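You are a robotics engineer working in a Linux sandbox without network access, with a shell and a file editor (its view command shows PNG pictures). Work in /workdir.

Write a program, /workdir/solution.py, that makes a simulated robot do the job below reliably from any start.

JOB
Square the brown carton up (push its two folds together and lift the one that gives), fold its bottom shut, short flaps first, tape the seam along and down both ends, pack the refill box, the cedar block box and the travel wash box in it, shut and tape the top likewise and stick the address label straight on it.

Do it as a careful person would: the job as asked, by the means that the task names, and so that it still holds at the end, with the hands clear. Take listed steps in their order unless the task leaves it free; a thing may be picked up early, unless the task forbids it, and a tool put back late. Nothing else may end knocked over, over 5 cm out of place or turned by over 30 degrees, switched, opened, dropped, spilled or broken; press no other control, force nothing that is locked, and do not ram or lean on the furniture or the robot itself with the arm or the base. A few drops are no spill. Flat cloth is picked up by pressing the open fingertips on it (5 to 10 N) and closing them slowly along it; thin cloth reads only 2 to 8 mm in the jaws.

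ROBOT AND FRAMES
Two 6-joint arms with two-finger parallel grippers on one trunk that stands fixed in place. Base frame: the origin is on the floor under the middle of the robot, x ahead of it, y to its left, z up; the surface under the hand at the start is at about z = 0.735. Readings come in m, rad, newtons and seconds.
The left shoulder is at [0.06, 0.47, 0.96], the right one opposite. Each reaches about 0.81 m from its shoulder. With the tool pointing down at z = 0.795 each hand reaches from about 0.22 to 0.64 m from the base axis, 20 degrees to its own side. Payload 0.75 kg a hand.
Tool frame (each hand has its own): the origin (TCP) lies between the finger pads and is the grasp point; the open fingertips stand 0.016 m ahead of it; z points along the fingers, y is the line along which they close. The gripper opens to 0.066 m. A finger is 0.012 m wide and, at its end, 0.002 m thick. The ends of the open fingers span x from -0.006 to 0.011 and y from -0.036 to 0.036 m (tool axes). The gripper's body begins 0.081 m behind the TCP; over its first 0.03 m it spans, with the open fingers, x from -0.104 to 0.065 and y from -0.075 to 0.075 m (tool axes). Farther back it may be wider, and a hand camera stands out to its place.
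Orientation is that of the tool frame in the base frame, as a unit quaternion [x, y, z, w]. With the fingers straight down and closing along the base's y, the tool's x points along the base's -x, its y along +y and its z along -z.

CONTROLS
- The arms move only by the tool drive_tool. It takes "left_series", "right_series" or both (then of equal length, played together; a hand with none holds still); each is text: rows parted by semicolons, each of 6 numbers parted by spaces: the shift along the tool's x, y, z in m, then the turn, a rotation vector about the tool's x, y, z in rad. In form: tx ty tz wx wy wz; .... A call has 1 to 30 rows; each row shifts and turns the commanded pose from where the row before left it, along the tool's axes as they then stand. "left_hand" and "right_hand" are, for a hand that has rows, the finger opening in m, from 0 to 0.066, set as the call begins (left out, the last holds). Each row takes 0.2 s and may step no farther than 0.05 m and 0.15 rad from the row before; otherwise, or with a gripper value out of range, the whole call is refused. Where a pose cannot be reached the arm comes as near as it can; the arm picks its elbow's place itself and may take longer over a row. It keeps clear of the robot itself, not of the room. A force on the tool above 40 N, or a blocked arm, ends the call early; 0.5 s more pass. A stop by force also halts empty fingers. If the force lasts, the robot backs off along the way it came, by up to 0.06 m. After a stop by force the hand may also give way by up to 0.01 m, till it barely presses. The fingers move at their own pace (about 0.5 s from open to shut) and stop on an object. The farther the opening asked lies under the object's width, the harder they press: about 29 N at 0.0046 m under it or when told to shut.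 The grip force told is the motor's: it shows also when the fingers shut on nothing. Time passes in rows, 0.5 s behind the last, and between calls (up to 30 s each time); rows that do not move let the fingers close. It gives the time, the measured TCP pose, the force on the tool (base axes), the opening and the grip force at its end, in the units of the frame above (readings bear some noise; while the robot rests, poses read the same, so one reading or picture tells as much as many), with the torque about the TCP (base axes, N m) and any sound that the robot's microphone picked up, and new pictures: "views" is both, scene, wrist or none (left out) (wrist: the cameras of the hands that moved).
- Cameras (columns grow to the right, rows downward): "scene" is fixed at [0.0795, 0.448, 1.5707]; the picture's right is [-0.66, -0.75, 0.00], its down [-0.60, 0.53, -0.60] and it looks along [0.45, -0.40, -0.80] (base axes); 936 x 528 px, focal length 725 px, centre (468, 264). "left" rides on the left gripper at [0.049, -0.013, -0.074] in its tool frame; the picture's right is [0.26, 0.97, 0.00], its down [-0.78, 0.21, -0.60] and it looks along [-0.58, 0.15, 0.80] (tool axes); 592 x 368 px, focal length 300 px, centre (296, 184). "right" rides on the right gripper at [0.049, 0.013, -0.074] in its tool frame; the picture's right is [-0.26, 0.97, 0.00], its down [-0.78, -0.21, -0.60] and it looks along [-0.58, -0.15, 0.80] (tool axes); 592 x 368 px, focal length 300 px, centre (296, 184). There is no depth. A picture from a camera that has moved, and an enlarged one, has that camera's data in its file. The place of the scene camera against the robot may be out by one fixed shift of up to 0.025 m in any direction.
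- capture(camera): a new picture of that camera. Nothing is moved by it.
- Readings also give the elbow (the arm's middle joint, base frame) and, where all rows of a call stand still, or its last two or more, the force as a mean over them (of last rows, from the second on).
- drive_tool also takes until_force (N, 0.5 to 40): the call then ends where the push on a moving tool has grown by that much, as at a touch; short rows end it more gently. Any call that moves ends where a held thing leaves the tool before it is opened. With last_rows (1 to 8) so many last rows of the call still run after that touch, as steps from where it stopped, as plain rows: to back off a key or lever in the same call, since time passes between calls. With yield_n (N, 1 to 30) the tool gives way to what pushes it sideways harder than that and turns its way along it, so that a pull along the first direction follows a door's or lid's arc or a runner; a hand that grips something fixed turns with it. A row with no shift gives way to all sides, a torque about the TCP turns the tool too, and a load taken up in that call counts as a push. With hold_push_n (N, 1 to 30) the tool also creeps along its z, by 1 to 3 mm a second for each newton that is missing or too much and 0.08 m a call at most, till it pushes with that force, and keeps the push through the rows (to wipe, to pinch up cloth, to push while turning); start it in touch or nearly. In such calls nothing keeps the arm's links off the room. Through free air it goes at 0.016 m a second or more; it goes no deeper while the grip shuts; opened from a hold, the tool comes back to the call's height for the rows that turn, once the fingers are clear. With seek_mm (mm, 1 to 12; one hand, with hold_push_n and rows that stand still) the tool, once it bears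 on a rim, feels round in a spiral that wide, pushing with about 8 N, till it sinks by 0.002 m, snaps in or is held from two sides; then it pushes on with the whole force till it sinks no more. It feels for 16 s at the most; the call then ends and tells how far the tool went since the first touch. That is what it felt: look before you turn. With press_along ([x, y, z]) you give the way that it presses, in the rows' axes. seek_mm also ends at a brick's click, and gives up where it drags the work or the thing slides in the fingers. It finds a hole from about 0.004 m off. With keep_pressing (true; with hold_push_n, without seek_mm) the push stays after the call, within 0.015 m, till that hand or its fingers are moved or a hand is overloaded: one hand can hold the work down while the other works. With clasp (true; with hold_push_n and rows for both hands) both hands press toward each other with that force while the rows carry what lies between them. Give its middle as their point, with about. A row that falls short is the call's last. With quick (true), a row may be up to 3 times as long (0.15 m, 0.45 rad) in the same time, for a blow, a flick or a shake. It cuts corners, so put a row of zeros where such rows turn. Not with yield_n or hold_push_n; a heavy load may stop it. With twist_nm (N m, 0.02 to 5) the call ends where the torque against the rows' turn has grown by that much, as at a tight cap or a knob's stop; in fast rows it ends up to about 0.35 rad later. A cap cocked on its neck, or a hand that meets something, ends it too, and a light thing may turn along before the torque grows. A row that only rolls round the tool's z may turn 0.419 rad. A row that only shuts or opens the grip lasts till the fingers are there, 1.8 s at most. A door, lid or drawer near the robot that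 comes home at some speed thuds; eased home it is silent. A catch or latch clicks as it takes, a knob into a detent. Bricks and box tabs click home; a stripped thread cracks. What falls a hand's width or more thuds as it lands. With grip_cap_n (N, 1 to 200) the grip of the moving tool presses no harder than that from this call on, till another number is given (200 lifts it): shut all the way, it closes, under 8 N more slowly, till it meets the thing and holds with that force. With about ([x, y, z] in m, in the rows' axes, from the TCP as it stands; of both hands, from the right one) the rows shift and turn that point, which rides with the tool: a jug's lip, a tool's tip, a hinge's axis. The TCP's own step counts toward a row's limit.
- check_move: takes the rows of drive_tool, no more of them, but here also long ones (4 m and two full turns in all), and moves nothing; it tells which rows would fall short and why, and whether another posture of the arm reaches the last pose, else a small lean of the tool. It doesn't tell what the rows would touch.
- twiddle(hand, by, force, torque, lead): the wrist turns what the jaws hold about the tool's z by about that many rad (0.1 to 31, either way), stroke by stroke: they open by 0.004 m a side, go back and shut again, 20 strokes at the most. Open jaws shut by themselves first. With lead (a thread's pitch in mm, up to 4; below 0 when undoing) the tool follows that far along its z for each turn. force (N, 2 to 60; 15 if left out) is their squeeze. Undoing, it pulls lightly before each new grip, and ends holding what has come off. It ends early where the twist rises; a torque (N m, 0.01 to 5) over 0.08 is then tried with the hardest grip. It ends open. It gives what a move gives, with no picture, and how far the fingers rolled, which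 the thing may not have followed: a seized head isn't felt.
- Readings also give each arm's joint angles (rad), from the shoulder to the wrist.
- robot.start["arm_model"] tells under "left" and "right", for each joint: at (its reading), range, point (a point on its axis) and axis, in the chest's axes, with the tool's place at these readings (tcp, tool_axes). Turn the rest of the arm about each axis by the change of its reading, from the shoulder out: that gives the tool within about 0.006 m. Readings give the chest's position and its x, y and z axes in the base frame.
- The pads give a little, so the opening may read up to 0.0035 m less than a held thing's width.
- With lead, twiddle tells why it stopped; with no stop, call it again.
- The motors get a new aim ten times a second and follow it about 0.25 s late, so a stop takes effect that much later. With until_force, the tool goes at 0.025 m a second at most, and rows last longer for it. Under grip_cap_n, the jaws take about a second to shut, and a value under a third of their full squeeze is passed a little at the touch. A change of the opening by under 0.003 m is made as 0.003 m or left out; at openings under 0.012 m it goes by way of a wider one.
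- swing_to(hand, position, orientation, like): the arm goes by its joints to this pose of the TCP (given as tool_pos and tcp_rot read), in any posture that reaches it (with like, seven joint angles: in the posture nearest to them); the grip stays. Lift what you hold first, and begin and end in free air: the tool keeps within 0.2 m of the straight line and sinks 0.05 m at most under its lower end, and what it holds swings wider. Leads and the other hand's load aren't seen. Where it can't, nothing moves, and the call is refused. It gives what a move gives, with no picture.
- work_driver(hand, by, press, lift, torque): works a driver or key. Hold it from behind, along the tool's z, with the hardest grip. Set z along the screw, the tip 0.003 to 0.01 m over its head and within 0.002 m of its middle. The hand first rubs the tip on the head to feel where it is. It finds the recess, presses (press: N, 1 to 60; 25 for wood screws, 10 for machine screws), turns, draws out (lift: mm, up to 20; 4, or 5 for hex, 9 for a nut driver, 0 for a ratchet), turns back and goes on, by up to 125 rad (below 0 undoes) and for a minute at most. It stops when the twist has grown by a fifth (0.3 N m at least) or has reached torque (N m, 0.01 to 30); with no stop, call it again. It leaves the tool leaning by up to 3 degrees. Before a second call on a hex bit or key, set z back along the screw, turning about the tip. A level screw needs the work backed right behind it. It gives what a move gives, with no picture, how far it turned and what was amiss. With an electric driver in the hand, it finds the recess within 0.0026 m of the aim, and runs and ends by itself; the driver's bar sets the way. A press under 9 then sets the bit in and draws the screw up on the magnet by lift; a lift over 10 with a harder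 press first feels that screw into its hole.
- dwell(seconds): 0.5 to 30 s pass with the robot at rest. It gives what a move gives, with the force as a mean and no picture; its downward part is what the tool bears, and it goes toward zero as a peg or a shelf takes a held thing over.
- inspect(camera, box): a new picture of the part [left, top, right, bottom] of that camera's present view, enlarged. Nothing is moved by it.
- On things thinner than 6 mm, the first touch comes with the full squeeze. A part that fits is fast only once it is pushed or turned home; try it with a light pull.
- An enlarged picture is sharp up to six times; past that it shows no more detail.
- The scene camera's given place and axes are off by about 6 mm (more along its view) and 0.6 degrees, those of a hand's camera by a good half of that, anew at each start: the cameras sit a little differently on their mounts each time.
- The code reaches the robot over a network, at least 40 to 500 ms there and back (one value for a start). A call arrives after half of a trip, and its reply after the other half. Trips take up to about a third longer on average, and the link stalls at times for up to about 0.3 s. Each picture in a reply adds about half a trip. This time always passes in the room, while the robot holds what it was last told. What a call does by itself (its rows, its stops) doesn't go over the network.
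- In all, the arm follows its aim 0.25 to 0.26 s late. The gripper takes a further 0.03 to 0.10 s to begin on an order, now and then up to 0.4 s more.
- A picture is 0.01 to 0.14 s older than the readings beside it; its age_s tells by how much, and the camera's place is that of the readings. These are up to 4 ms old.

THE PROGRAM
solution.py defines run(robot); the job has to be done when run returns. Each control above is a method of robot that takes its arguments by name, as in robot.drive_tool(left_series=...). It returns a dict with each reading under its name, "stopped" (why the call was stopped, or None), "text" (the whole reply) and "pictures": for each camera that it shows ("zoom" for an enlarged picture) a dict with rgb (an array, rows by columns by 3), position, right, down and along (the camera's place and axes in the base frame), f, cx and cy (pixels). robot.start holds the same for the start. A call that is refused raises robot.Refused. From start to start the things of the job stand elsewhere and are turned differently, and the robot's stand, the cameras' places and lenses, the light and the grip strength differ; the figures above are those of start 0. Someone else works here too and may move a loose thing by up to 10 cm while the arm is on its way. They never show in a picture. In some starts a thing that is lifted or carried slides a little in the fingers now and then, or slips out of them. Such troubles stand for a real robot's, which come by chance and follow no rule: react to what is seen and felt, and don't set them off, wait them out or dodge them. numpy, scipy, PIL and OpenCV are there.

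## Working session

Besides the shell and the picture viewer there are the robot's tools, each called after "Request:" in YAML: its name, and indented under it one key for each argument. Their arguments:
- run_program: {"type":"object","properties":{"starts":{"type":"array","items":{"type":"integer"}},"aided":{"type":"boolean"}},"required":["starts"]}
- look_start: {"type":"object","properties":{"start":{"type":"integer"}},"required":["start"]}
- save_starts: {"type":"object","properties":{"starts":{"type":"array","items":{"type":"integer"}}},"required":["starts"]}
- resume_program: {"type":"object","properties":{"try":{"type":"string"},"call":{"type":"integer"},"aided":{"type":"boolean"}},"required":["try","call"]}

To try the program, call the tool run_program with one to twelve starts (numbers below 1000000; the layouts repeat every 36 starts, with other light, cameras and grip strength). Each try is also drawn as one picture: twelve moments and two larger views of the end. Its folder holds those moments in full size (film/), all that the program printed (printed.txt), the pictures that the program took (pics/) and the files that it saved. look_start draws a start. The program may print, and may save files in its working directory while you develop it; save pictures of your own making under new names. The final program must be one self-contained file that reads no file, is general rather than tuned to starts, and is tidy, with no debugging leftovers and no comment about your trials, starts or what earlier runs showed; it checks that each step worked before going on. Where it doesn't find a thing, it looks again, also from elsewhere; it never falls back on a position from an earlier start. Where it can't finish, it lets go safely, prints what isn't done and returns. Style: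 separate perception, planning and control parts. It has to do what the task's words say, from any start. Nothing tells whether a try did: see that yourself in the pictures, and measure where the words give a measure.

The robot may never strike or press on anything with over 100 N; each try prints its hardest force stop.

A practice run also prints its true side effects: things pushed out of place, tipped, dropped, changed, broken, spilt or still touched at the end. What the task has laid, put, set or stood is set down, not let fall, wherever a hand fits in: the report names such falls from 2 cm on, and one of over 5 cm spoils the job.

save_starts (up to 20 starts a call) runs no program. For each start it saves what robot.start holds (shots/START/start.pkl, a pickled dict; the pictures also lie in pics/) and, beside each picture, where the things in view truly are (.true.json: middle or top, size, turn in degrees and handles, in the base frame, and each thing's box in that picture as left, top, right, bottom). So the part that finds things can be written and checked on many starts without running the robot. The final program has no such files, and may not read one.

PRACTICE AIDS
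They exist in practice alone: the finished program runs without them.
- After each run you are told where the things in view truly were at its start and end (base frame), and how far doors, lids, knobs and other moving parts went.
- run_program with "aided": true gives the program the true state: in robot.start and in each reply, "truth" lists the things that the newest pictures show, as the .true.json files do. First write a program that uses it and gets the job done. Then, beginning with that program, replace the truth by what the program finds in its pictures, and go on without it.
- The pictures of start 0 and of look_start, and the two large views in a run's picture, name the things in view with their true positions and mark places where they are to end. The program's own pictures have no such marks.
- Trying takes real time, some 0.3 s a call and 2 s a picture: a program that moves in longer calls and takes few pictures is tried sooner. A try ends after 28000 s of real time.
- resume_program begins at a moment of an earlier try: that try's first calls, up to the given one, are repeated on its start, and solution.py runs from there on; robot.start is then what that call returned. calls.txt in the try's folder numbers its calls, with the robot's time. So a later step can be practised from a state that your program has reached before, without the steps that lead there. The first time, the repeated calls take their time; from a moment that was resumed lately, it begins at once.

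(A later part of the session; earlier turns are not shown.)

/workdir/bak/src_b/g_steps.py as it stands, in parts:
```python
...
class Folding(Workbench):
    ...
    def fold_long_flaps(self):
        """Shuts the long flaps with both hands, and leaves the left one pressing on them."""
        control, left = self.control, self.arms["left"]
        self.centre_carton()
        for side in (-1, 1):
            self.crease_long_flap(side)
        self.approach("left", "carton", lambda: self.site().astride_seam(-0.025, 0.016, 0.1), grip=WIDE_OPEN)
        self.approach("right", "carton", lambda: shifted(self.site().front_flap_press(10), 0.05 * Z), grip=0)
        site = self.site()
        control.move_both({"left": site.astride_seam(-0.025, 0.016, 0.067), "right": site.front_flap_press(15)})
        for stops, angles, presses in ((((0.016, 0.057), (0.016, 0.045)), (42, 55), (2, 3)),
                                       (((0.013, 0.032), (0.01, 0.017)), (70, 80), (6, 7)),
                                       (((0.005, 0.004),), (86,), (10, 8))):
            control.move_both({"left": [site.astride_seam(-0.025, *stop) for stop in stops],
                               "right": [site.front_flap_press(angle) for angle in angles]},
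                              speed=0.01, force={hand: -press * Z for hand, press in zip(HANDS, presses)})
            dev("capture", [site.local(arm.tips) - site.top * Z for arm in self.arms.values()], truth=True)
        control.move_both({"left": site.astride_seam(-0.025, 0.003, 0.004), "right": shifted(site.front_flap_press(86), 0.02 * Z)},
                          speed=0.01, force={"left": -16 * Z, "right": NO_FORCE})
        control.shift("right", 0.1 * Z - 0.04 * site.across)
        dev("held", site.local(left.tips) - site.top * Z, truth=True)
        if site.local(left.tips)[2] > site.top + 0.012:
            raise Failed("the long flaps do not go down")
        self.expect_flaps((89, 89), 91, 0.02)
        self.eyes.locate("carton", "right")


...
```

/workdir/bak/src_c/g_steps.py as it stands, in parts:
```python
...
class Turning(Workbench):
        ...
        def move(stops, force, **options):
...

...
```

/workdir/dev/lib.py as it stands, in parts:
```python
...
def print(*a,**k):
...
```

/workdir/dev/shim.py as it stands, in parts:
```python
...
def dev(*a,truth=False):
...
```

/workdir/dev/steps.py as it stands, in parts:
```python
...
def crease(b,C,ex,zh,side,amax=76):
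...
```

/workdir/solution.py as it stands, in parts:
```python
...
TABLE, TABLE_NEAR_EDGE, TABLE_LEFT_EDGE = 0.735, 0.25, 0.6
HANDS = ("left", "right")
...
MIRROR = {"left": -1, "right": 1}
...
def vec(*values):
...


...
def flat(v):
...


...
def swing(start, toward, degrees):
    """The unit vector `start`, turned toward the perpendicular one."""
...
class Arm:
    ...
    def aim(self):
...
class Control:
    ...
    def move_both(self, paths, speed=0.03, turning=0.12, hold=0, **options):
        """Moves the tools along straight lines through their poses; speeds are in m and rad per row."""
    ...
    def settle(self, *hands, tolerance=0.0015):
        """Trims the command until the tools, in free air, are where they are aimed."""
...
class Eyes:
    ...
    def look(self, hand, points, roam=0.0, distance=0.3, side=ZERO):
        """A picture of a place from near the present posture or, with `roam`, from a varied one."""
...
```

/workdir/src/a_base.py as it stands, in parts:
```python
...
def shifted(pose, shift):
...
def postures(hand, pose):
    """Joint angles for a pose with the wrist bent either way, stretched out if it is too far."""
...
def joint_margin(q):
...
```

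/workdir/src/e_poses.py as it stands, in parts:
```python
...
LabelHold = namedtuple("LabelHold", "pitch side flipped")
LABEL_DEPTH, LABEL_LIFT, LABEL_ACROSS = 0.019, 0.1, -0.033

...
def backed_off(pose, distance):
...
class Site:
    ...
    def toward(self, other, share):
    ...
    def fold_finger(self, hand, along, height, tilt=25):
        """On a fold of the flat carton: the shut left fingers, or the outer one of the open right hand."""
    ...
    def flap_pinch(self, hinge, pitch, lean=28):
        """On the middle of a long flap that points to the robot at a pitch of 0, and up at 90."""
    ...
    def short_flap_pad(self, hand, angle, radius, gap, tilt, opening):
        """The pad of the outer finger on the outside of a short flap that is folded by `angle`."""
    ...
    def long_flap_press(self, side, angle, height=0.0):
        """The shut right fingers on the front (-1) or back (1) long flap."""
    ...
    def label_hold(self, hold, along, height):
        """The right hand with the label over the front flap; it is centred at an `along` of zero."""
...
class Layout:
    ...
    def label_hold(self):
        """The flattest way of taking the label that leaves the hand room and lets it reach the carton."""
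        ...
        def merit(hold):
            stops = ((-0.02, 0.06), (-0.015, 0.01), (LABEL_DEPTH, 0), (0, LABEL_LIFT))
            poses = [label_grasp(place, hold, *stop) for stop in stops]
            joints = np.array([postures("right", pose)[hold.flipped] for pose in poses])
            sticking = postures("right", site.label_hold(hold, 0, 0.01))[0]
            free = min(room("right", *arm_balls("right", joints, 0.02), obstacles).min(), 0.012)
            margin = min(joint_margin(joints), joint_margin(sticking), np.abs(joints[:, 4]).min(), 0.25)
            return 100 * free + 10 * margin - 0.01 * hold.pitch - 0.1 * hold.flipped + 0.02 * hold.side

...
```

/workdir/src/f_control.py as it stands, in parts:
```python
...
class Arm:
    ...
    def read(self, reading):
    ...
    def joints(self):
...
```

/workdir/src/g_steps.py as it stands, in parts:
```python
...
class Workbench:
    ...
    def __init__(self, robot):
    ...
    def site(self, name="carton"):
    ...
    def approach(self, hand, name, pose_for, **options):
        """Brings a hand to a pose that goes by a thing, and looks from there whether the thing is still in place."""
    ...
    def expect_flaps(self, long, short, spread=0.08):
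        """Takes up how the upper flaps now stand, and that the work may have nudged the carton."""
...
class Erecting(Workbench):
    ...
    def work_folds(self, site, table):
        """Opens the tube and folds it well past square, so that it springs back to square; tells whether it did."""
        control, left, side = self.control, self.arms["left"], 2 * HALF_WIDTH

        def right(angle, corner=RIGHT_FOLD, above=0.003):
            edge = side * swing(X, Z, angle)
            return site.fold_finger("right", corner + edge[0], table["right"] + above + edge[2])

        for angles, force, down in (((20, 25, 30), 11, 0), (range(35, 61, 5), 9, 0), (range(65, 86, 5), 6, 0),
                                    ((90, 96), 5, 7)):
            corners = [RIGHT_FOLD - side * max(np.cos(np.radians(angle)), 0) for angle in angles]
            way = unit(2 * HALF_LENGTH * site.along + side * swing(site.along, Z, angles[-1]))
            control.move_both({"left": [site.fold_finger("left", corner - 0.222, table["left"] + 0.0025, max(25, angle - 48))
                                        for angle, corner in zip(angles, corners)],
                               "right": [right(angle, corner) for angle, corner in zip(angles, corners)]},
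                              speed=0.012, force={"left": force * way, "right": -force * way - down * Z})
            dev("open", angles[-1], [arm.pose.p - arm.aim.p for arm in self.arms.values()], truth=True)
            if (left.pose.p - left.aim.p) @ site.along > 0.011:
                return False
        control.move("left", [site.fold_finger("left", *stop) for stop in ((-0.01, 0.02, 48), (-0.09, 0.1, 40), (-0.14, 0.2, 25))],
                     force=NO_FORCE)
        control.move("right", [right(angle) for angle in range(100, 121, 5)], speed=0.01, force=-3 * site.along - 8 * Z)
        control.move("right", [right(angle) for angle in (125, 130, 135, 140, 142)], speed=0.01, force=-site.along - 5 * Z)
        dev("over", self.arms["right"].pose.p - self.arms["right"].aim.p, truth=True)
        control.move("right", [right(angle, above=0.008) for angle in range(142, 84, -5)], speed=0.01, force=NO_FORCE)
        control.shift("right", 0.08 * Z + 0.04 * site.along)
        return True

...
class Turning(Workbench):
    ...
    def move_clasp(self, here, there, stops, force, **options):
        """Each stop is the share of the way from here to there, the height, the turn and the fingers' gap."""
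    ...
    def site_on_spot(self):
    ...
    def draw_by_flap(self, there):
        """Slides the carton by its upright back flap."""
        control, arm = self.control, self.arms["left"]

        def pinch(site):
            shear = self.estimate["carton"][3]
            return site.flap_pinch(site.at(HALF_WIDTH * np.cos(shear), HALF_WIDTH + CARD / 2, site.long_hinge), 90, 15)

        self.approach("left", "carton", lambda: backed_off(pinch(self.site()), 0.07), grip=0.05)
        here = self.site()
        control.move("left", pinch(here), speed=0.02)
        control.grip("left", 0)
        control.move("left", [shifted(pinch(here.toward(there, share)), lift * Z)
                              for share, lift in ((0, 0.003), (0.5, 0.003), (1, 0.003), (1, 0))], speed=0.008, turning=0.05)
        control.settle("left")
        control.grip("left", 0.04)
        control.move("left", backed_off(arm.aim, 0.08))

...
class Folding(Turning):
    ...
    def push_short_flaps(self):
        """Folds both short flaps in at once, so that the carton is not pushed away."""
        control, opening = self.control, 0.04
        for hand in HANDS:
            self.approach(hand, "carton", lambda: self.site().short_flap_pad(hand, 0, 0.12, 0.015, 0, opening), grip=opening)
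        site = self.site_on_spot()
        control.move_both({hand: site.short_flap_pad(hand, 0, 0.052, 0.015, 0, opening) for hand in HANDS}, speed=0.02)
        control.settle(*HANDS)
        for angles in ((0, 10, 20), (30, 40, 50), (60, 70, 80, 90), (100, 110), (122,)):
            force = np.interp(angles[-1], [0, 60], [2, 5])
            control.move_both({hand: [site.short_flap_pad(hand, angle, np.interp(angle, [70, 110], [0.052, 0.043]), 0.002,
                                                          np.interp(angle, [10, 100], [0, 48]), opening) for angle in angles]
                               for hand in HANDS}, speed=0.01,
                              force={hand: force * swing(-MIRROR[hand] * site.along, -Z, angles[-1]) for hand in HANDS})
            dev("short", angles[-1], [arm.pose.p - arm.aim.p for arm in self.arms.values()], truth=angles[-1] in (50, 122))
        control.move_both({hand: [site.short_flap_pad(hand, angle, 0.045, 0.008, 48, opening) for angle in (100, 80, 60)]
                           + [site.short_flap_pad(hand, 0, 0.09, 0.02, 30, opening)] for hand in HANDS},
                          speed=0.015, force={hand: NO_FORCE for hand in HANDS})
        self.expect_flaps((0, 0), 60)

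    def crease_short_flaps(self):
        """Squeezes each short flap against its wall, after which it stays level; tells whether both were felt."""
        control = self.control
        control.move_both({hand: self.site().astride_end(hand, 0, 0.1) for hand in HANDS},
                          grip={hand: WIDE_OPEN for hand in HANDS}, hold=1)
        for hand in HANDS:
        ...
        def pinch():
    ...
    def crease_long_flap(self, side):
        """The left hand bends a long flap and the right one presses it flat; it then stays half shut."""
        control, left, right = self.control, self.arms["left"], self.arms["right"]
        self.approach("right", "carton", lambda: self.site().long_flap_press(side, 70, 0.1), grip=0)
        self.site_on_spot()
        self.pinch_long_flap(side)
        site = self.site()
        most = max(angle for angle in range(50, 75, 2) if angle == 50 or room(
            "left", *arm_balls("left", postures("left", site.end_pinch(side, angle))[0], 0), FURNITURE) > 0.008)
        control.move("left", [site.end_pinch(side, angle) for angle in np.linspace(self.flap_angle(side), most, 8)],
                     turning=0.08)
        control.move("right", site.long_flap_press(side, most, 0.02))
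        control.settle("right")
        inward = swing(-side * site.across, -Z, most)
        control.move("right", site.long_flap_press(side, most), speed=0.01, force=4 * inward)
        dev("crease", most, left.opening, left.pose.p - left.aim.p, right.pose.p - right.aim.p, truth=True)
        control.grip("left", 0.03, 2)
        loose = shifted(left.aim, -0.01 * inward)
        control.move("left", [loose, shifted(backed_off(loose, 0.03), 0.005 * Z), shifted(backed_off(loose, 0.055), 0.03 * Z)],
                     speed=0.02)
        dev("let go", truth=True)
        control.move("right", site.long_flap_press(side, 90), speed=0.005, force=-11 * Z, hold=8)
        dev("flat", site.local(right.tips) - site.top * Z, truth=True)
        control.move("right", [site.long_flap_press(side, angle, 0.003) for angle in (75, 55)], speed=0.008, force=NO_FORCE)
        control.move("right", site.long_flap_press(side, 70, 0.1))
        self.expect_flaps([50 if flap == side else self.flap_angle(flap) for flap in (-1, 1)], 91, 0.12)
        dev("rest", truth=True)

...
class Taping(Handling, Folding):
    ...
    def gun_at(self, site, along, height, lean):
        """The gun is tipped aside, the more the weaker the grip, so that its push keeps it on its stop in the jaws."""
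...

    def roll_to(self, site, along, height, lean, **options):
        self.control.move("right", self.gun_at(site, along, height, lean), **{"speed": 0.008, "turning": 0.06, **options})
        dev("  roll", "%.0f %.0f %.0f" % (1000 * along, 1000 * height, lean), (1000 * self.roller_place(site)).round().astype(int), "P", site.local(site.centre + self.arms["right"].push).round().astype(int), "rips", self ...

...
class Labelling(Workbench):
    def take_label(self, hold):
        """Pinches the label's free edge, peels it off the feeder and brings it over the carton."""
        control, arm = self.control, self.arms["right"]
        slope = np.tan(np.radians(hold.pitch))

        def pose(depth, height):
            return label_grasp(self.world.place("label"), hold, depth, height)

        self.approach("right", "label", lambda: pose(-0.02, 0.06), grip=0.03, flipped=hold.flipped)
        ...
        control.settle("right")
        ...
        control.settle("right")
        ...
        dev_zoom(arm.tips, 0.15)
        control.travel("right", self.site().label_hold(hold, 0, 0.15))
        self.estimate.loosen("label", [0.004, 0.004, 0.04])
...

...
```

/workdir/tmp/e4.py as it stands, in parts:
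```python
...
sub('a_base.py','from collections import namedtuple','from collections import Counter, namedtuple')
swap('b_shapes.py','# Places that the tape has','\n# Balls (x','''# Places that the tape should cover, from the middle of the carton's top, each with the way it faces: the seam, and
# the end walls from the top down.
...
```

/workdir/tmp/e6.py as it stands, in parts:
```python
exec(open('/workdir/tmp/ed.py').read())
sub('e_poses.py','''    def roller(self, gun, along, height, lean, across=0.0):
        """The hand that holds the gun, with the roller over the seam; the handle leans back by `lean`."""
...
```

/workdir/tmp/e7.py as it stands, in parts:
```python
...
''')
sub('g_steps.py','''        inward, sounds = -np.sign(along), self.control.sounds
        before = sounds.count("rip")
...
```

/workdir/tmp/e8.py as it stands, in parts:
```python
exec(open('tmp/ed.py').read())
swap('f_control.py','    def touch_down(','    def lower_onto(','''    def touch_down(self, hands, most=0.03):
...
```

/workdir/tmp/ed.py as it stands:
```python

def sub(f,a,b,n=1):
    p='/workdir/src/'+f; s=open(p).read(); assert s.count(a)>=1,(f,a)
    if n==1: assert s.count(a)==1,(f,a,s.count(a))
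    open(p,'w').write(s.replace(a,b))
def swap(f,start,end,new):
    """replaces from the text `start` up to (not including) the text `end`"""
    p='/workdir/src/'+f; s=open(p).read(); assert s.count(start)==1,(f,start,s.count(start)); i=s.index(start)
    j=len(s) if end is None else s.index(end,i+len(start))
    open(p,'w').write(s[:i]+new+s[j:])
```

```bash
cd /workdir && cat > tmp/e9.py <<'E'
exec(open('tmp/ed.py').read())
sub('e_poses.py','LABEL_DEPTH, LABEL_LIFT, LABEL_ACROSS = 0.019, 0.1, -0.033','LABEL_DEPTH, LABEL_LIFT, LABEL_WAIT, LABEL_ACROSS = 0.019, 0.1, 0.12, -0.033')
sub('e_poses.py','''            sticking = postures("right", site.label_hold(hold, 0, 0.01))[0]
''','''            sticking = np.array([postures("right", site.label_hold(hold, 0, height))[0] for height in (0.01, LABEL_WAIT)])
''')
sub('e_poses.py','''margin = min(joint_margin(joints), joint_margin(sticking), np.abs(joints[:, 4]).min(), 0.25)''','''margin = min(joint_margin(joints), 2 * joint_margin(sticking), np.abs(joints[:, 4]).min(), 0.25)''')
sub('g_steps.py','label_hold(hold, 0, 0.15)','label_hold(hold, 0, LABEL_WAIT)',0)
sub('g_steps.py','''        control.move("left", [loose, shifted(backed_off(loose, 0.03), 0.005 * Z), shifted(backed_off(loose, 0.055), 0.03 * Z)],
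                     speed=0.02)
''','''        control.move("left", [loose, shifted(backed_off(loose, 0.028), 0.005 * Z)], speed=0.02)
        control.move("left", [shifted(backed_off(left.aim, back), rise * Z) for back, rise in ((0.008, 0.016), (0.025, 0.03))])
''')
E
python3 tmp/e9.py; sed -n 1,32p src/e_poses.py; cat src/d_plan.py; sed -n '/^def joint_margin/,+3p' src/a_base.py
```

```text
# ----------------------------------------------------------------------------
# Planning: hand poses for each piece of work
# ----------------------------------------------------------------------------
DOWN = frame(-Z, -X)
PARKED = {"left": Pose(vec(0.27, 0.6, 1.08), DOWN), "right": Pose(vec(0.26, -0.55, 1.1), DOWN)}
# Where the standing carton is worked on (x, y, yaw): both arms reach all of its seam there.
WORK_SPOT = {"bottom up": vec(0.345, -0.035, np.radians(-34.5)), "upright": vec(0.355, 0, np.radians(-33))}
LEFT_FOLD, RIGHT_FOLD = -0.11, 0.26
ROLLER_IN_HAND = GUN_IN_HAND.p + GUN_IN_HAND.R @ GUN_ROLLER
GUN_BALLS = [np.r_[GUN_IN_HAND.p + GUN_IN_HAND.R @ vec(x, y, 0), radius] for x, y, radius in (
    (0.035, 0.01, 0.062), (0.1, -0.02, 0.042), (0.135, -0.045, 0.036), (-0.125, -0.017, 0.03))]
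GUN_HANDLE = 0.023

# How the gun is held by the end of its handle, so that it can hang: the tool's lean, and which way it faces.
Hang = namedtuple("Hang", "lean side")
HANG_POINT, HANG_LENGTH = vec(-0.122, -0.017, 0), 0.2755
HANGING_BALLS = (0.06, 0.05), (0.15, 0.08), (0.235, 0.055)

# How a box is held: the tool's lean along it and across it, how far the tips are behind its middle, and its rise.
Grasp = namedtuple("Grasp", "lean roll offset rise", defaults=(0,))
MOVING_GRASPS = sorted((Grasp(lean, roll, 0) for lean in range(-35, 56, 5) for roll in range(-20, 21, 5)),
                       key=lambda grasp: abs(grasp.lean - 15) + 2.5 * abs(grasp.roll))
# How a box goes in: its grasp, the place of the gripper's rail along the carton, and the boxes that it rests on.
Packing = namedtuple("Packing", "grasp rail upon")
PACKING = {"refill box": Packing(Grasp(-5, 0, -0.025), -0.022, ()),
           "travel wash box": Packing(Grasp(22, 0, 0.008), 0.012, ()),
           "cedar block box": Packing(Grasp(15, 0, 0), -0.028, ("refill box", "travel wash box"))}
# How the label is taken: the tool's pitch, which of its sides is up, and the wrist's posture.
LabelHold = namedtuple("LabelHold", "pitch side flipped")
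LABEL_DEPTH, LABEL_LIFT, LABEL_WAIT, LABEL_ACROSS = 0.019, 0.1, 0.12, -0.033


# ----------------------------------------------------------------------------
# Planning: free ways for the arms, and places to look from
# ----------------------------------------------------------------------------
Obstacle = namedtuple("Obstacle", "pose low high")
BASE_FRAME = Pose(np.zeros(3), np.eye(3))
FURNITURE = [Obstacle(BASE_FRAME, vec(-2, -2, 0), vec(2, 2, TABLE)),
             Obstacle(BASE_FRAME, vec(-2, -2, 0), vec(0.17, 2, 0.82)),
             Obstacle(BASE_FRAME, vec(-2, -2, 0), vec(2, -0.7, 3))]
SOUGHT_HEIGHT = {"leaflet": 0.27, "carton": 0.28, "gun": 0.11}
TABLE_PATCH = block(vec(0.2, 0.26, 0))[::2]
JOINT_COST = vec(1.5, 1.5, 1.2, 0.6, 0.8, 0.4)
HAND_CAMERA = {hand: Pose(vec(0.049, 0.013 * side, -0.074),
                          frame(vec(-0.58, -0.15 * side, 0.8), vec(-0.26 * side, 0.97, 0)))
               for hand, side in MIRROR.items()}


def joint_line(start, end, step):
    count = int(np.abs((end - start) * JOINT_COST).max() / step) + 1
    return np.linspace(start, end, count + 1)


def around(pose, corners):
    local = (corners - pose.p) @ pose.R
    return Obstacle(pose, local.min(0), local.max(0))


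def room(hand, centres, radii, obstacles):
    """Least distance of an arm's balls from the obstacles, and of its hand from its own base."""
    centres, radii = centres[..., 2:, :], radii[2:]
    base = np.linalg.norm(centres - SHOULDER[hand] + 0.06 * Z, axis=-1) - 0.1
    gaps = [np.where(np.arange(len(radii)) > 7, base, 1)]
    for pose, low, high in obstacles:
        local = (centres - pose.p) @ pose.R
        outside = np.maximum(low - local, local - high)
        gaps.append(np.linalg.norm(np.maximum(outside, 0), axis=-1) + np.minimum(outside.max(-1), 0))
    return (np.min(gaps, 0) - radii).min(-1)


class Planner:
    def __init__(self, world, arms):
        self.world, self.arms = world, arms
        self.random = np.random.default_rng(2)

    def obstacles(self, ignore):
        found = list(FURNITURE)
        for name, region in self.world.sought.items():
            height = SOUGHT_HEIGHT.get(name, 0.08)
            found.append(Obstacle(BASE_FRAME, *np.c_[region.x, region.y, (0, TABLE + height)]))
        for name in sorted(self.world.known.difference(ignore)):
            pose, corners = self.world.place(name), self.world.corners(name)
            if name == "leaflet":
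                face = Pose((corners[0] + corners[2]) / 2, frame(corners[1] - corners[0], pose.R[:, 0]))
                found.append(Obstacle(face, vec(-0.21, 0, 0), vec(0.21, 0.3, 0.297)))
            elif name == "gun":
                found += [around(pose, pose.p + part @ pose.R.T) for part in self.world.things[name].pieces]
            else:
                found.append(around(pose, corners))
        return found

    def clearance(self, hand, joints, ignore=(), opening=None):
        """Least distance of an arm, and of what it holds, from everything else, for each posture."""
        arm, other = self.arms[hand], self.arms[OTHER[hand]]
        centres, radii = arm_balls(hand, np.atleast_2d(joints), opening or arm.opening, arm.held)
        others, sizes = arm_balls(other.hand, other.joints, other.opening, other.held)
        apart = (np.linalg.norm(centres[:, :, None] - others, axis=-1) - sizes).min(-1) - radii
        return np.minimum(room(hand, centres, radii, self.obstacles(ignore)), apart.min(-1) - 0.01)

    def can_take(self, hand, pose, opening, obstacles, margin=0.003):
        """Whether an arm by itself can comfortably take a pose."""
        joints = postures(hand, pose)[0]
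        return (reach(hand, pose) < 0.593 and joint_margin(joints) > 0.1 and joints[4] > 0.25
                and room(hand, *arm_balls(hand, joints, opening), obstacles) > margin)

    def over_table(self, hand, joints):
        """How far what a hand holds keeps from the table's edges, where it could fall to the floor."""
        held = self.arms[hand].held
        if not len(held):
            return np.ones(len(joints))
        middle = arm_balls(hand, joints, 0, held)[0][:, -len(held):].mean(1)
        return np.minimum(middle[:, 0] - TABLE_NEAR_EDGE, TABLE_LEFT_EDGE - middle[:, 1]) - 0.04

    def route(self, hand, start, end, ignore=()):
        """Postures between which the arm may move by its joints, the last one being `end`."""
        def clearance(joints):
            return self.clearance(hand, joints, ignore)[:, None]

        def both(joints):
            return np.c_[clearance(joints), self.over_table(hand, joints)]

        for gaps, spread in ((both, 0.3), (both, 0.5), (clearance, 0.5), (clearance, 0.8)):
            stops = self.try_route(start, end, gaps, spread)
            if stops:
                return stops
        raise Failed(f"there is no free way for the {hand} arm")

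    def try_route(self, start, end, gaps, spread, margin=0.035):
        """A way through up to two random postures on which all gaps stay over the margin, but for near its ends."""
        ends = np.array([start, end])
        tight = gaps(ends) - 0.004

        def free(first, second):
            line = joint_line(first, second, 0.05)
            away = np.abs((line[:, None] - ends) * JOINT_COST).max(-1, keepdims=True)
            return bool((gaps(line) > np.minimum((tight + 0.06 * away).min(1), margin)).all())

        def length(*stops):
            return np.linalg.norm(np.diff(stops, axis=0) * JOINT_COST, axis=1).sum()

        if free(start, end):
            return [end]
        share = np.clip(self.random.uniform(-0.3, 1.3, (600, 1)), 0, 1)
        scatter = self.random.normal(0, spread, (600, 6)) * self.random.uniform(0.3, 1, (600, 1))
        vias = np.clip(start + share * (end - start) + scatter, JOINT_LOW + 0.3, JOINT_HIGH - 0.3)
        if min(start[4], end[4]) > 0:
            vias[:, 4] = np.maximum(vias[:, 4], 0.25)
        firsts, lasts = [], []
        for via in sorted(vias[(gaps(vias) > margin).all(1)], key=lambda via: length(start, via, end))[:150]:
            reached, leads = free(start, via), free(via, end)
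            if reached and leads:
                return [via, end]
            firsts += [via] * reached
            lasts += [via] * leads
        pairs = sorted(itertools.product(firsts[:12], lasts[:12]), key=lambda pair: length(start, *pair, end))
        return next(([*pair, end] for pair in pairs if free(*pair)), None)

    def viewpoint(self, hand, points, near, distance, loose, side):
        """A free posture, as like `near` as may be, in which the hand's camera shows the points from that side."""
        mount = HAND_CAMERA[hand]

        def cost(joints):
            tool = tool_pose(hand, joints)
            local = ((points - tool.p[:, None]) @ tool.R - mount.p) @ mount.R
            depth = np.maximum(local[..., 2], 0.02)
            across, down = local[..., 0] / depth, local[..., 1] / depth
            beyond = (np.maximum(np.abs(across) - 0.8, 0) + np.maximum(-down - 0.5, 0)
                      + np.maximum(down + 0.15 - 0.35 * ramp(-np.abs(across), -0.4, -0.2), 0))
            sight = tool.p + tool.R @ mount.p - points.mean(0)
            aside = np.linalg.norm(side) - sight @ side / np.linalg.norm(sight, axis=1)
            return (12 * aside + 18 * np.minimum(beyond, 1.5).mean(1) + 3 * np.log(depth.mean(1) / distance) ** 2
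                    + np.square((joints - near) * JOINT_COST).sum(1) / loose
                    + 300 * np.maximum(0.045 - self.clearance(hand, joints, opening=WIDE_OPEN), 0)
                    + 20 * np.maximum(0.3 - joints[:, 4] * np.sign(near[4]), 0))

        best = near[None]
        for spread in np.geomspace(0.6, 0.04, 9):
            tried = best[self.random.integers(len(best), size=250)] + self.random.normal(0, spread, (250, 6))
            tried = np.clip(np.vstack([best, tried]), JOINT_LOW + vec(0.15, 0.15, 0.55, 0.15, 0.15, 0.15),
                            JOINT_HIGH - 0.15)
            best = tried[np.argsort(cost(tried))[:15]]
        return best[0]


def joint_margin(q):
    return min((q - JOINT_LOW).min(), (JOINT_HIGH - q).min())
```

```bash
cd /workdir
cat build.py; python3 build.py final && wc solution.py && awk 'length>120 {print FILENAME":"FNR": "length}' solution.py && cat > tmp/unused.py <<'E'
import ast,collections,sys
t=ast.parse(open('/workdir/solution.py').read())
defs=collections.Counter(); uses=collections.Counter()
for n in ast.walk(t):
    if isinstance(n,(ast.FunctionDef,ast.ClassDef)): defs[n.name]+=1
    elif isinstance(n,ast.Name): (uses if isinstance(n.ctx,ast.Load) else defs)[n.id]+=1
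    elif isinstance(n,ast.Attribute): (uses if isinstance(n.ctx,ast.Load) else defs)[n.attr]+=1
    elif isinstance(n,(ast.Import,ast.ImportFrom)):
        for a in n.names: defs[a.asname or a.name]+=1
print('unused',[k for k in defs if not uses[k]])
import builtins
names={n.id for n in ast.walk(t) if isinstance(n,ast.Name) and isinstance(n.ctx,ast.Load)}
args={a.arg for n in ast.walk(t) if isinstance(n,ast.arguments) for a in n.args+n.kwonlyargs+[x for x in (n.vararg,n.kwarg) if x]}|{n.name for n in ast.walk(t) if isinstance(n,ast.ExceptHandler)}
print('undefined',[k for k in names if k not in defs and k not in args and not hasattr(builtins,k)])
for f in ast.walk(t):
    if isinstance(f,ast.FunctionDef):
        st={n.id for n in ast.walk(f) if isinstance(n,ast.Name) and isinstance(n.ctx,ast.Store)}|{a.arg for a in f.args.args}
        ld={n.id for n in ast.walk(f) if isinstance(n,ast.Name) and isinstance(n.ctx,ast.Load)}
        u=st-ld-{'self','_'}
        if u: print(' local',f.name,u)
E
python3 tmp/unused.py; grep -n "dev\b\|dev_\|truth" solution.py
```

```text
"""build.py final | build.py dev [to=STEP] [resume=RUN:STEP] [test=FILE] [pics=1]"""
import glob,sys,re,os,pickle
def source(upto='z',dev=False):
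    s=''.join(open(f).read() for f in sorted(glob.glob('/workdir/src/[a-z]_*.py')) if f.split('/')[-1][0]<=upto).rstrip()+'\n'
    return s if dev else re.sub(r'(?m)^ *dev(_\w+)?\(.*\n','',s)
if __name__=='__main__':
    s=source(); open('/workdir/dev/core.py','w').write(s)
    if sys.argv[1]=='dev':
        o=dict(a.split('=') for a in sys.argv[2:])
        s=source(dev=True)+f'\n\nOPT={o!r}\n'+open('/workdir/dev/shim.py').read()
        if 'test' in o: s+='\n'+open(o['test']).read()
        if 'resume' in o:
            for r,k in (x.split(':') for x in o['resume'].split(',')): print('resume',r,'call',open(f'/workdir/runs/{r}/state{k}.txt').read())
    open('/workdir/solution.py','w').write(s)
    compile(s,'solution.py','exec'); print('built',len(s.split('\n')),'lines')
built 2926 lines
  2925  16150 149454 solution.py
solution.py:289: 121
solution.py:373: 122
solution.py:1368: 122
solution.py:2166: 125
solution.py:2172: 131
solution.py:2175: 123
solution.py:2195: 126
solution.py:2206: 124
solution.py:2207: 124
solution.py:2303: 124
solution.py:2311: 127
solution.py:2330: 125
solution.py:2336: 122
solution.py:2337: 125
solution.py:2340: 121
solution.py:2410: 127
solution.py:2412: 124
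solution.py:2458: 122
solution.py:2508: 122
unused ['run', '__getitem__', '_']
undefined []
 local shape {'state'}
 local sunk {'state'}
 local at_rest {'state'}
 local crease_long_flap {'right'}
```

```bash
cd /workdir && sed -n 1,60p src/a_base.py
```

```text
"""Erects, tapes, packs, shuts and labels a carton with a two-armed robot.

Parts: geometry and kinematics, perception, planning, control, and the job's steps.
Lengths are in m and forces in N. Angles are in rad in the kinematics and the
estimator, and in degrees where a hand pose is described.
"""
import contextlib
import copy
import itertools
import re
from collections import Counter, namedtuple

import cv2
import numpy as np
from scipy.spatial.transform import Rotation

# ----------------------------------------------------------------------------
# Geometry and kinematics
# ----------------------------------------------------------------------------
X, Y, Z = np.eye(3)
ZERO = NO_FORCE = np.zeros(3)
TABLE, TABLE_NEAR_EDGE, TABLE_LEFT_EDGE = 0.735, 0.25, 0.6
HANDS = ("left", "right")
OTHER = {"left": "right", "right": "left"}
MIRROR = {"left": -1, "right": 1}
SHOULDER = {"left": np.array([0.06, 0.47, 0.96]), "right": np.array([0.06, -0.47, 0.96])}
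UPPER_ARM, UPPER_ARM_BEND, FOREARM, HAND_LENGTH = 0.3059, 0.1958, 0.3, 0.1997
JOINT_LOW = np.array([-3.054, -1.815, 0.035, -3.054, -1.8326, -3.054])
JOINT_HIGH = np.array([3.054, 1.2217, 3.1067, 3.054, 2.199, 3.054])
FINGERTIP = 0.016
WIDE_OPEN = 0.066
COMPASS = np.array([[np.cos(a), np.sin(a), 0] for a in np.radians(np.arange(0, 360, 2))]).T

Pose = namedtuple("Pose", "p R")


class Failed(Exception):
    """A step did not work."""


def vec(*values):
    return np.array(values, float)


def unit(v):
    return v / np.linalg.norm(v)


def flat(v):
    return v * vec(1, 1, 0)


def heading(yaw):
    return vec(np.cos(yaw), np.sin(yaw), 0)


def bearing(v):
    return np.arctan2(v[1], v[0])
```

```bash
cd /workdir && for n in $(awk 'length>120 {print FNR}' solution.py); do sed -n "${n}p" solution.py; done; sed -n 289,290p solution.py; sed -n 372,374p solution.py
```

```text
        super().__init__(name, colour, *([part @ self.attitude.T + self.height * Z for part in group] for group in body))
    plate = [[x, y, -0.028] for x, y in ((-0.038, 0.022), (0.07, 0.021), (0.15, -0.05), (0.143, -0.06), (-0.038, -0.032))]
            sticking = np.array([postures("right", site.label_hold(hold, 0, height))[0] for height in (0.01, LABEL_WAIT)])
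            control.move_both({"left": [site.fold_finger("left", corner - 0.222, table["left"] + 0.0025, max(25, angle - 48))
        control.move("left", [site.fold_finger("left", *stop) for stop in ((-0.01, 0.02, 48), (-0.09, 0.1, 40), (-0.14, 0.2, 25))],
        control.move("right", [right(angle) for angle in (125, 130, 135, 140, 142)], speed=0.01, force=-site.along - 5 * Z)
            control.move("left", [backed_off(here.flap_pinch(hinge - 0.01 * Z, 15), back) for back in (0.055, 0)], speed=0.02)
        path = [here.toward(there, share).flap_pinch(flat(hinge + share * (standing - hinge)) + (TABLE + height) * Z, pitch)
                for share, height, pitch in ((0, 0.265, 42), (0.5, 0.28, 60), (1, 0.28, 80), (1, 0.27, 97), (1, 0.226, 97))]
                              for share, lift in ((0, 0.003), (0.5, 0.003), (1, 0.003), (1, 0))], speed=0.008, turning=0.05)
        self.move_clasp(here, there, [(0, height + 0.006, 0, 0), (1, height + 0.006, 0, 0), (1, height, 0, 0)], 8, speed=0.008)
            self.approach(hand, "carton", lambda: self.site().short_flap_pad(hand, 0, 0.12, 0.015, 0, opening), grip=opening)
            control.move_both({hand: [site.short_flap_pad(hand, angle, np.interp(angle, [70, 110], [0.052, 0.043]), 0.002,
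                                                          np.interp(angle, [10, 100], [0, 48]), opening) for angle in angles]
        control.move_both({hand: [site.short_flap_pad(hand, angle, 0.045, 0.008, 48, opening) for angle in (100, 80, 60)]
        control.move("left", [shifted(backed_off(left.aim, back), rise * Z) for back, rise in ((0.008, 0.016), (0.025, 0.03))])
        control.move("right", [site.long_flap_press(side, angle, 0.003) for angle in (75, 55)], speed=0.008, force=NO_FORCE)
        self.control.move("right", self.gun_at(site, along, height, lean), **{"speed": 0.008, "turning": 0.06, **options})
            view = self.eyes.look("left", points, distance=0.27, side=swing(swing(-site.along, site.across, slew), Z, 25))
        super().__init__(name, colour, *([part @ self.attitude.T + self.height * Z for part in group] for group in body))

    strip = [[x, y, z] for x, y in ((0.085, 0.031), (0.128, -0.055)) for z in (-0.024, 0.024)]
    plate = [[x, y, -0.028] for x, y in ((-0.038, 0.022), (0.07, 0.021), (0.15, -0.05), (0.143, -0.06), (-0.038, -0.032))]
    parts = [drum(GUN_ROLL, 0.0532, 0.049), np.vstack(handle), np.array(strip), np.array(plate)]
```

```bash
cd /workdir && cat > tmp/e10.py <<'E'
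exec(open('tmp/ed.py').read())
sub('b_shapes.py','''        super().__init__(name, colour, *([part @ self.attitude.T + self.height * Z for part in group] for group in body))
''','''        groups = [[part @ self.attitude.T + self.height * Z for part in group] for group in body]
        super().__init__(name, colour, *groups)
''')
sub('b_shapes.py','''    plate = [[x, y, -0.028] for x, y in ((-0.038, 0.022), (0.07, 0.021), (0.15, -0.05), (0.143, -0.06), (-0.038, -0.032))]
''','''    plate = [[x, y, -0.028]
             for x, y in ((-0.038, 0.022), (0.07, 0.021), (0.15, -0.05), (0.143, -0.06), (-0.038, -0.032))]
''')
sub('e_poses.py','''            sticking = np.array([postures("right", site.label_hold(hold, 0, height))[0] for height in (0.01, LABEL_WAIT)])
''','''            sticking = np.array([postures("right", site.label_hold(hold, 0, up))[0] for up in (0.01, LABEL_WAIT)])
''')
sub('g_steps.py','''            control.move_both({"left": [site.fold_finger("left", corner - 0.222, table["left"] + 0.0025, max(25, angle - 48))
                                        for angle, corner in zip(angles, corners)],
                               "right": [right(angle, corner) for angle, corner in zip(angles, corners)]},
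                              speed=0.012, force={"left": force * way, "right": -force * way - down * Z})
''','''            paths = {"left": [site.fold_finger("left", corner - 0.222, table["left"] + 0.0025, max(25, angle - 48))
                              for angle, corner in zip(angles, corners)],
                     "right": [right(angle, corner) for angle, corner in zip(angles, corners)]}
            control.move_both(paths, speed=0.012, force={"left": force * way, "right": -force * way - down * Z})
''')
sub('g_steps.py','''        control.move("left", [site.fold_finger("left", *stop) for stop in ((-0.01, 0.02, 48), (-0.09, 0.1, 40), (-0.14, 0.2, 25))],
                     force=NO_FORCE)
''','''        way_out = (-0.01, 0.02, 48), (-0.09, 0.1, 40), (-0.14, 0.2, 25)
        control.move("left", [site.fold_finger("left", *stop) for stop in way_out], force=NO_FORCE)
''')
sub('g_steps.py','''        control.move("right", [right(angle) for angle in range(100, 121, 5)], speed=0.01, force=-3 * site.along - 8 * Z)
        control.move("right", [right(angle) for angle in (125, 130, 135, 140, 142)], speed=0.01, force=-site.along - 5 * Z)
''','''        for angles, back, down in ((range(100, 121, 5), 3, 8), ((125, 130, 135, 140, 142), 1, 5)):
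            control.move("right", [right(angle) for angle in angles], speed=0.01, force=-back * site.along - down * Z)
''')
sub('g_steps.py','''            control.move("left", [backed_off(here.flap_pinch(hinge - 0.01 * Z, 15), back) for back in (0.055, 0)], speed=0.02)
''','''            around_flap = here.flap_pinch(hinge - 0.01 * Z, 15)
            control.move("left", [backed_off(around_flap, 0.055), around_flap], speed=0.02)
''')
sub('g_steps.py','''        path = [here.toward(there, share).flap_pinch(flat(hinge + share * (standing - hinge)) + (TABLE + height) * Z, pitch)
                for share, height, pitch in ((0, 0.265, 42), (0.5, 0.28, 60), (1, 0.28, 80), (1, 0.27, 97), (1, 0.226, 97))]
''','''        stops = (0, 0.265, 42), (0.5, 0.28, 60), (1, 0.28, 80), (1, 0.27, 97), (1, 0.226, 97)
        path = [here.toward(there, share).flap_pinch(vec(*(hinge + share * (standing - hinge))[:2], TABLE + up), pitch)
                for share, up, pitch in stops]
''')
sub('g_steps.py','''        control.move("left", [shifted(pinch(here.toward(there, share)), lift * Z)
                              for share, lift in ((0, 0.003), (0.5, 0.003), (1, 0.003), (1, 0))], speed=0.008, turning=0.05)
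''','''        path = [shifted(pinch(here.toward(there, share)), 0.003 * Z) for share in (0, 0.5, 1)]
        control.move("left", path + [pinch(there)], speed=0.008, turning=0.05)
''')
sub('g_steps.py','''        self.move_clasp(here, there, [(0, height + 0.006, 0, 0), (1, height + 0.006, 0, 0), (1, height, 0, 0)], 8, speed=0.008)
''','''        stops = [(share, height + lift, 0, 0) for share, lift in ((0, 0.006), (1, 0.006), (1, 0))]
        self.move_clasp(here, there, stops, 8, speed=0.008)
''')
swap('g_steps.py','''        control, opening = self.control, 0.04
''','''        self.expect_flaps((0, 0), 60)
''','''        control, opening = self.control, 0.04

        def pad(hand, angle, radius, gap, tilt):
            return self.site().short_flap_pad(hand, angle, radius, gap, tilt, opening)

        def folding(hand, angle):
            radius, tilt = np.interp(angle, [70, 110], [0.052, 0.043]), np.interp(angle, [10, 100], [0, 48])
            return pad(hand, angle, radius, 0.002, tilt)

        for hand in HANDS:
            self.approach(hand, "carton", lambda: pad(hand, 0, 0.12, 0.015, 0), grip=opening)
        site = self.site_on_spot()
        control.move_both({hand: pad(hand, 0, 0.052, 0.015, 0) for hand in HANDS}, speed=0.02)
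        control.settle(*HANDS)
        for angles in ((0, 10, 20), (30, 40, 50), (60, 70, 80, 90), (100, 110), (122,)):
            force = np.interp(angles[-1], [0, 60], [2, 5])
            control.move_both({hand: [folding(hand, angle) for angle in angles] for hand in HANDS}, speed=0.01,
                              force={hand: force * swing(-MIRROR[hand] * site.along, -Z, angles[-1]) for hand in HANDS})
            dev("short", angles[-1], [arm.pose.p - arm.aim.p for arm in self.arms.values()], truth=angles[-1] in (50, 122))
        way_out = [(angle, 0.045, 0.008, 48) for angle in (100, 80, 60)] + [(0, 0.09, 0.02, 30)]
        control.move_both({hand: [pad(hand, *stop) for stop in way_out] for hand in HANDS},
                          speed=0.015, force={hand: NO_FORCE for hand in HANDS})
''')
sub('g_steps.py','''        control.move("left", [shifted(backed_off(left.aim, back), rise * Z) for back, rise in ((0.008, 0.016), (0.025, 0.03))])
''','''        way_out = (0.008, 0.016), (0.025, 0.03)
        control.move("left", [shifted(backed_off(left.aim, back), rise * Z) for back, rise in way_out])
''')
sub('g_steps.py','''        control.move("right", [site.long_flap_press(side, angle, 0.003) for angle in (75, 55)], speed=0.008, force=NO_FORCE)
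''','''        control.move("right", [site.long_flap_press(side, angle, 0.003) for angle in (75, 55)],
                     speed=0.008, force=NO_FORCE)
''')
sub('g_steps.py','''        control, left, right = self.control, self.arms["left"], self.arms["right"]
        self.approach("right", "carton", lambda: self.site().long_flap_press''','''        control, left = self.control, self.arms["left"]
        dev_right(right := self.arms["right"])
        self.approach("right", "carton", lambda: self.site().long_flap_press''')
sub('g_steps.py','''    def roll_to(self, site, along, height, lean, **options):
        self.control.move("right", self.gun_at(site, along, height, lean), **{"speed": 0.008, "turning": 0.06, **options})
''','''    def roll_to(self, site, along, height, lean, speed=0.008, force=None):
        self.control.move("right", self.gun_at(site, along, height, lean), force=force, speed=speed, turning=0.06)
''')
sub('g_steps.py','''            view = self.eyes.look("left", points, distance=0.27, side=swing(swing(-site.along, site.across, slew), Z, 25))
''','''            side = swing(swing(-site.along, site.across, slew), Z, 25)
            view = self.eyes.look("left", points, distance=0.27, side=side)
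''')
E
python3 tmp/e10.py && echo 'def dev_right(*a): pass' >> dev/shim.py && python3 build.py final && awk 'length>120 {print FILENAME":"FNR": "length}' solution.py; python3 tmp/unused.py; tail -30 dev/shim.py; head -30 dev/fake.py
```

```text
built 2940 lines
unused ['run', '__getitem__', '_']
undefined []
 local shape {'state'}
 local sunk {'state'}
 local at_rest {'state'}
    steps=JOB.steps()
    if 'test' in globals(): steps=test(JOB,steps)
    if 'tries' in OPT: Job.ATTEMPTS=int(OPT['tries'])
    for k,(name,step) in list(enumerate(steps))[first:min(int(OPT.get('to',99))+1,first+int(OPT.get('n',99)))]:
        t=time.process_time(); STEP[0]=k
        if again and k==first:
            step=(lambda step,once=[1]: lambda: (once and once.pop() and JOB.look_again(),step()))(step)
        try:
            try: trouble=JOB.attempt(step)
            finally: _log and pickle.dump(MOT,open('motion.pkl','wb'))
        except Exception as e:
            log('CRASH',k,name,repr(e),traceback.format_exc()[-900:]); print('CRASH',k,name,repr(e)); return
        if trouble: log('FAILED',k,name,trouble); print('FAILED',k,name,trouble); return
        log(f'=== {k} {name} done: call {SPY.n} t {SPY.t:.0f} cpu {time.process_time()-t:.0f}')
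        JOB._t=SPY.t; save(k,k+1)
    print('ALL DONE')
def dev_guess(w,view,gs,final=True):
    if not final:
        ALT.append(gs[0]); return
    if ALT and gs: gs=gs+[g for g in sorted(ALT,key=lambda g:-g.share) if getattr(g.thing,'rest',0)!=getattr(gs[0].thing,'rest',0)][:1]
    ALT.clear()
    if not gs: log(SPY.n,'  guess none'); FITS.clear(); return
    n=gs[0].thing.name; t=SPY.truth.get(TN.get(n,n))
    log(SPY.n,'  guess',' | '.join('%s %.2f %s'%(getattr(g.thing,'rest',getattr(g.thing,'stance','')),g.share,(g.estimate[n][:6]*vec(1000,1000,57.3,57.3,57.3,1000)).round().astype(int)) for g in gs[:3]),'T',t and (t['centre'],t['yaw'],t['tilt']))
    if _log:
        im=np.clip(view.rgb,0,255).astype(np.uint8).copy(); g=gs[0]; pose=w.camera_pose(view,g.estimate)
        for part in g.thing.parts(g.estimate[n]): cv2.polylines(im,[cv2.convexHull(np.clip(view.project(pose,part)[0],-9e3,9e3).astype(np.int32))],True,(0,255,0),1)
        os.makedirs('fits',exist_ok=True); cv2.imwrite(f'fits/{SPY.n:04d}_guess.jpg',im[...,::-1])
    FITS.clear()
def dev_right(*a): pass
"""kinematic dry run with faked senses: python3 dev/fake.py START..."""
import sys,pickle,time,traceback; sys.path.insert(0,'/workdir'); import build; exec(build.source())
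T=pickle.load(open('/workdir/tmp/truth0.pkl','rb'))
TN={'flat carton':'brown carton','leaflet':'carton leaflet','gun':'red tape gun','label':'address label'}
DEF={'gun':[.38,-.45,-1.2],'leaflet':[.76,0,-1.57],'refill box':[.35,.42,0],'cedar block box':[.56,.44,0]}
class Fake:
    class Refused(Exception): pass
    def __init__(s,n):
        s.start=pickle.load(open(f'/workdir/shots/{n}/start.pkl','rb')); s.r=dict(s.start); s.t=0; s.n=0; s.bad={}
        s.P={h:Pose(np.array(s.r[h+'_tool_pos']),Rotation.from_quat(s.r[h+'_tcp_rot']).as_matrix()) for h in HANDS}
    def put(s,h,P,near=None):
        s.P[h]=P; q=nearest_posture(h,P,np.delete(s.r[h+'_joint angles'] if near is None else near,2))
        s.r[h+'_tool_pos']=P.p.tolist(); s.r[h+'_tcp_rot']=Rotation.from_matrix(P.R).as_quat().tolist(); s.r[h+'_joint angles']=np.insert(q,2,0).tolist()
    def out(s,text=''): s.n+=1; return dict(s.r,text=text,stopped=None,time=s.t)
    def swing_to(s,hand,position,orientation,like): s.put(hand,Pose(np.array(position),Rotation.from_quat(orientation).as_matrix()),like); s.t+=1.6; return s.out()
    def drive_tool(s,**k):
        for h in HANDS:
            if h+'_series' in k:
                rows=[np.array(r.split(),float) for r in k[h+'_series'].split(';')]; assert len(rows)<=30
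                for r in rows:
                    assert np.linalg.norm(r[:3])<=0.05 and np.linalg.norm(r[3:])<=0.15
                    P=s.P[h]; s.put(h,Pose(P.p+P.R@r[:3],P.R@turn(r[3:])))
            if h+'_hand' in k: s.r[h+'_grip_width']=max(k[h+'_hand'],0.003); s.r[h+'_grasp_force']=25
        s.t+=0.2*len(rows)+0.5; return s.out('heard: rip, rip, snap')
    def dwell(s,seconds): return s.out()
def where():
    return '/'.join(f.name for f in traceback.extract_stack() if f.name not in('<module>','where','note','play','move','move_both','stay','shift','grip','<lambda>','dry'))[-40:]
def dry(n):
    F=Fake(n); job=Job(F); w=job.world
    for k in REGIONS:
```

```bash
cd /workdir && timeout 500 python3 dev/fake.py 0 7 32 2>&1 | tail -20 | cut -c1-250; rm -rf bak/src_i; cp -r src bak/src_i; python3 build.py final
```

```text
0 gun [-10.  -0.  87.] calls 528 t 889 cpu 19 survey/survey_views/look/travel r reach -0.598; stand_up l thing 0.002; fold_short_flaps/push_short_flaps arms 0.008; e/run_tape/tape_seam/roll_on_top/roll_to arms 0.015; tape/run_tape/put_gun_back/travel
7 gun [ 0. -0.  0.] calls 516 t 866 cpu 21 fold_short_flaps/push_short_flaps arms 0.008; e/run_tape/tape_seam/roll_on_top/roll_to arms 0.015; tape/run_tape/put_gun_back/travel r reach -0.597; tape/run_tape/put_gun_back/travel arms 0.009; turn_over/mo
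32 gun [ 0. -0.  0.] calls 503 t 851 cpu 18 fold_short_flaps/push_short_flaps arms 0.008; e/run_tape/tape_seam/roll_on_top/roll_to arms 0.015; tape/run_tape/put_gun_back/travel arms 0.011; turn_over/move_clasp r platform -0.004; turn_over/release_cla
built 2940 lines
```

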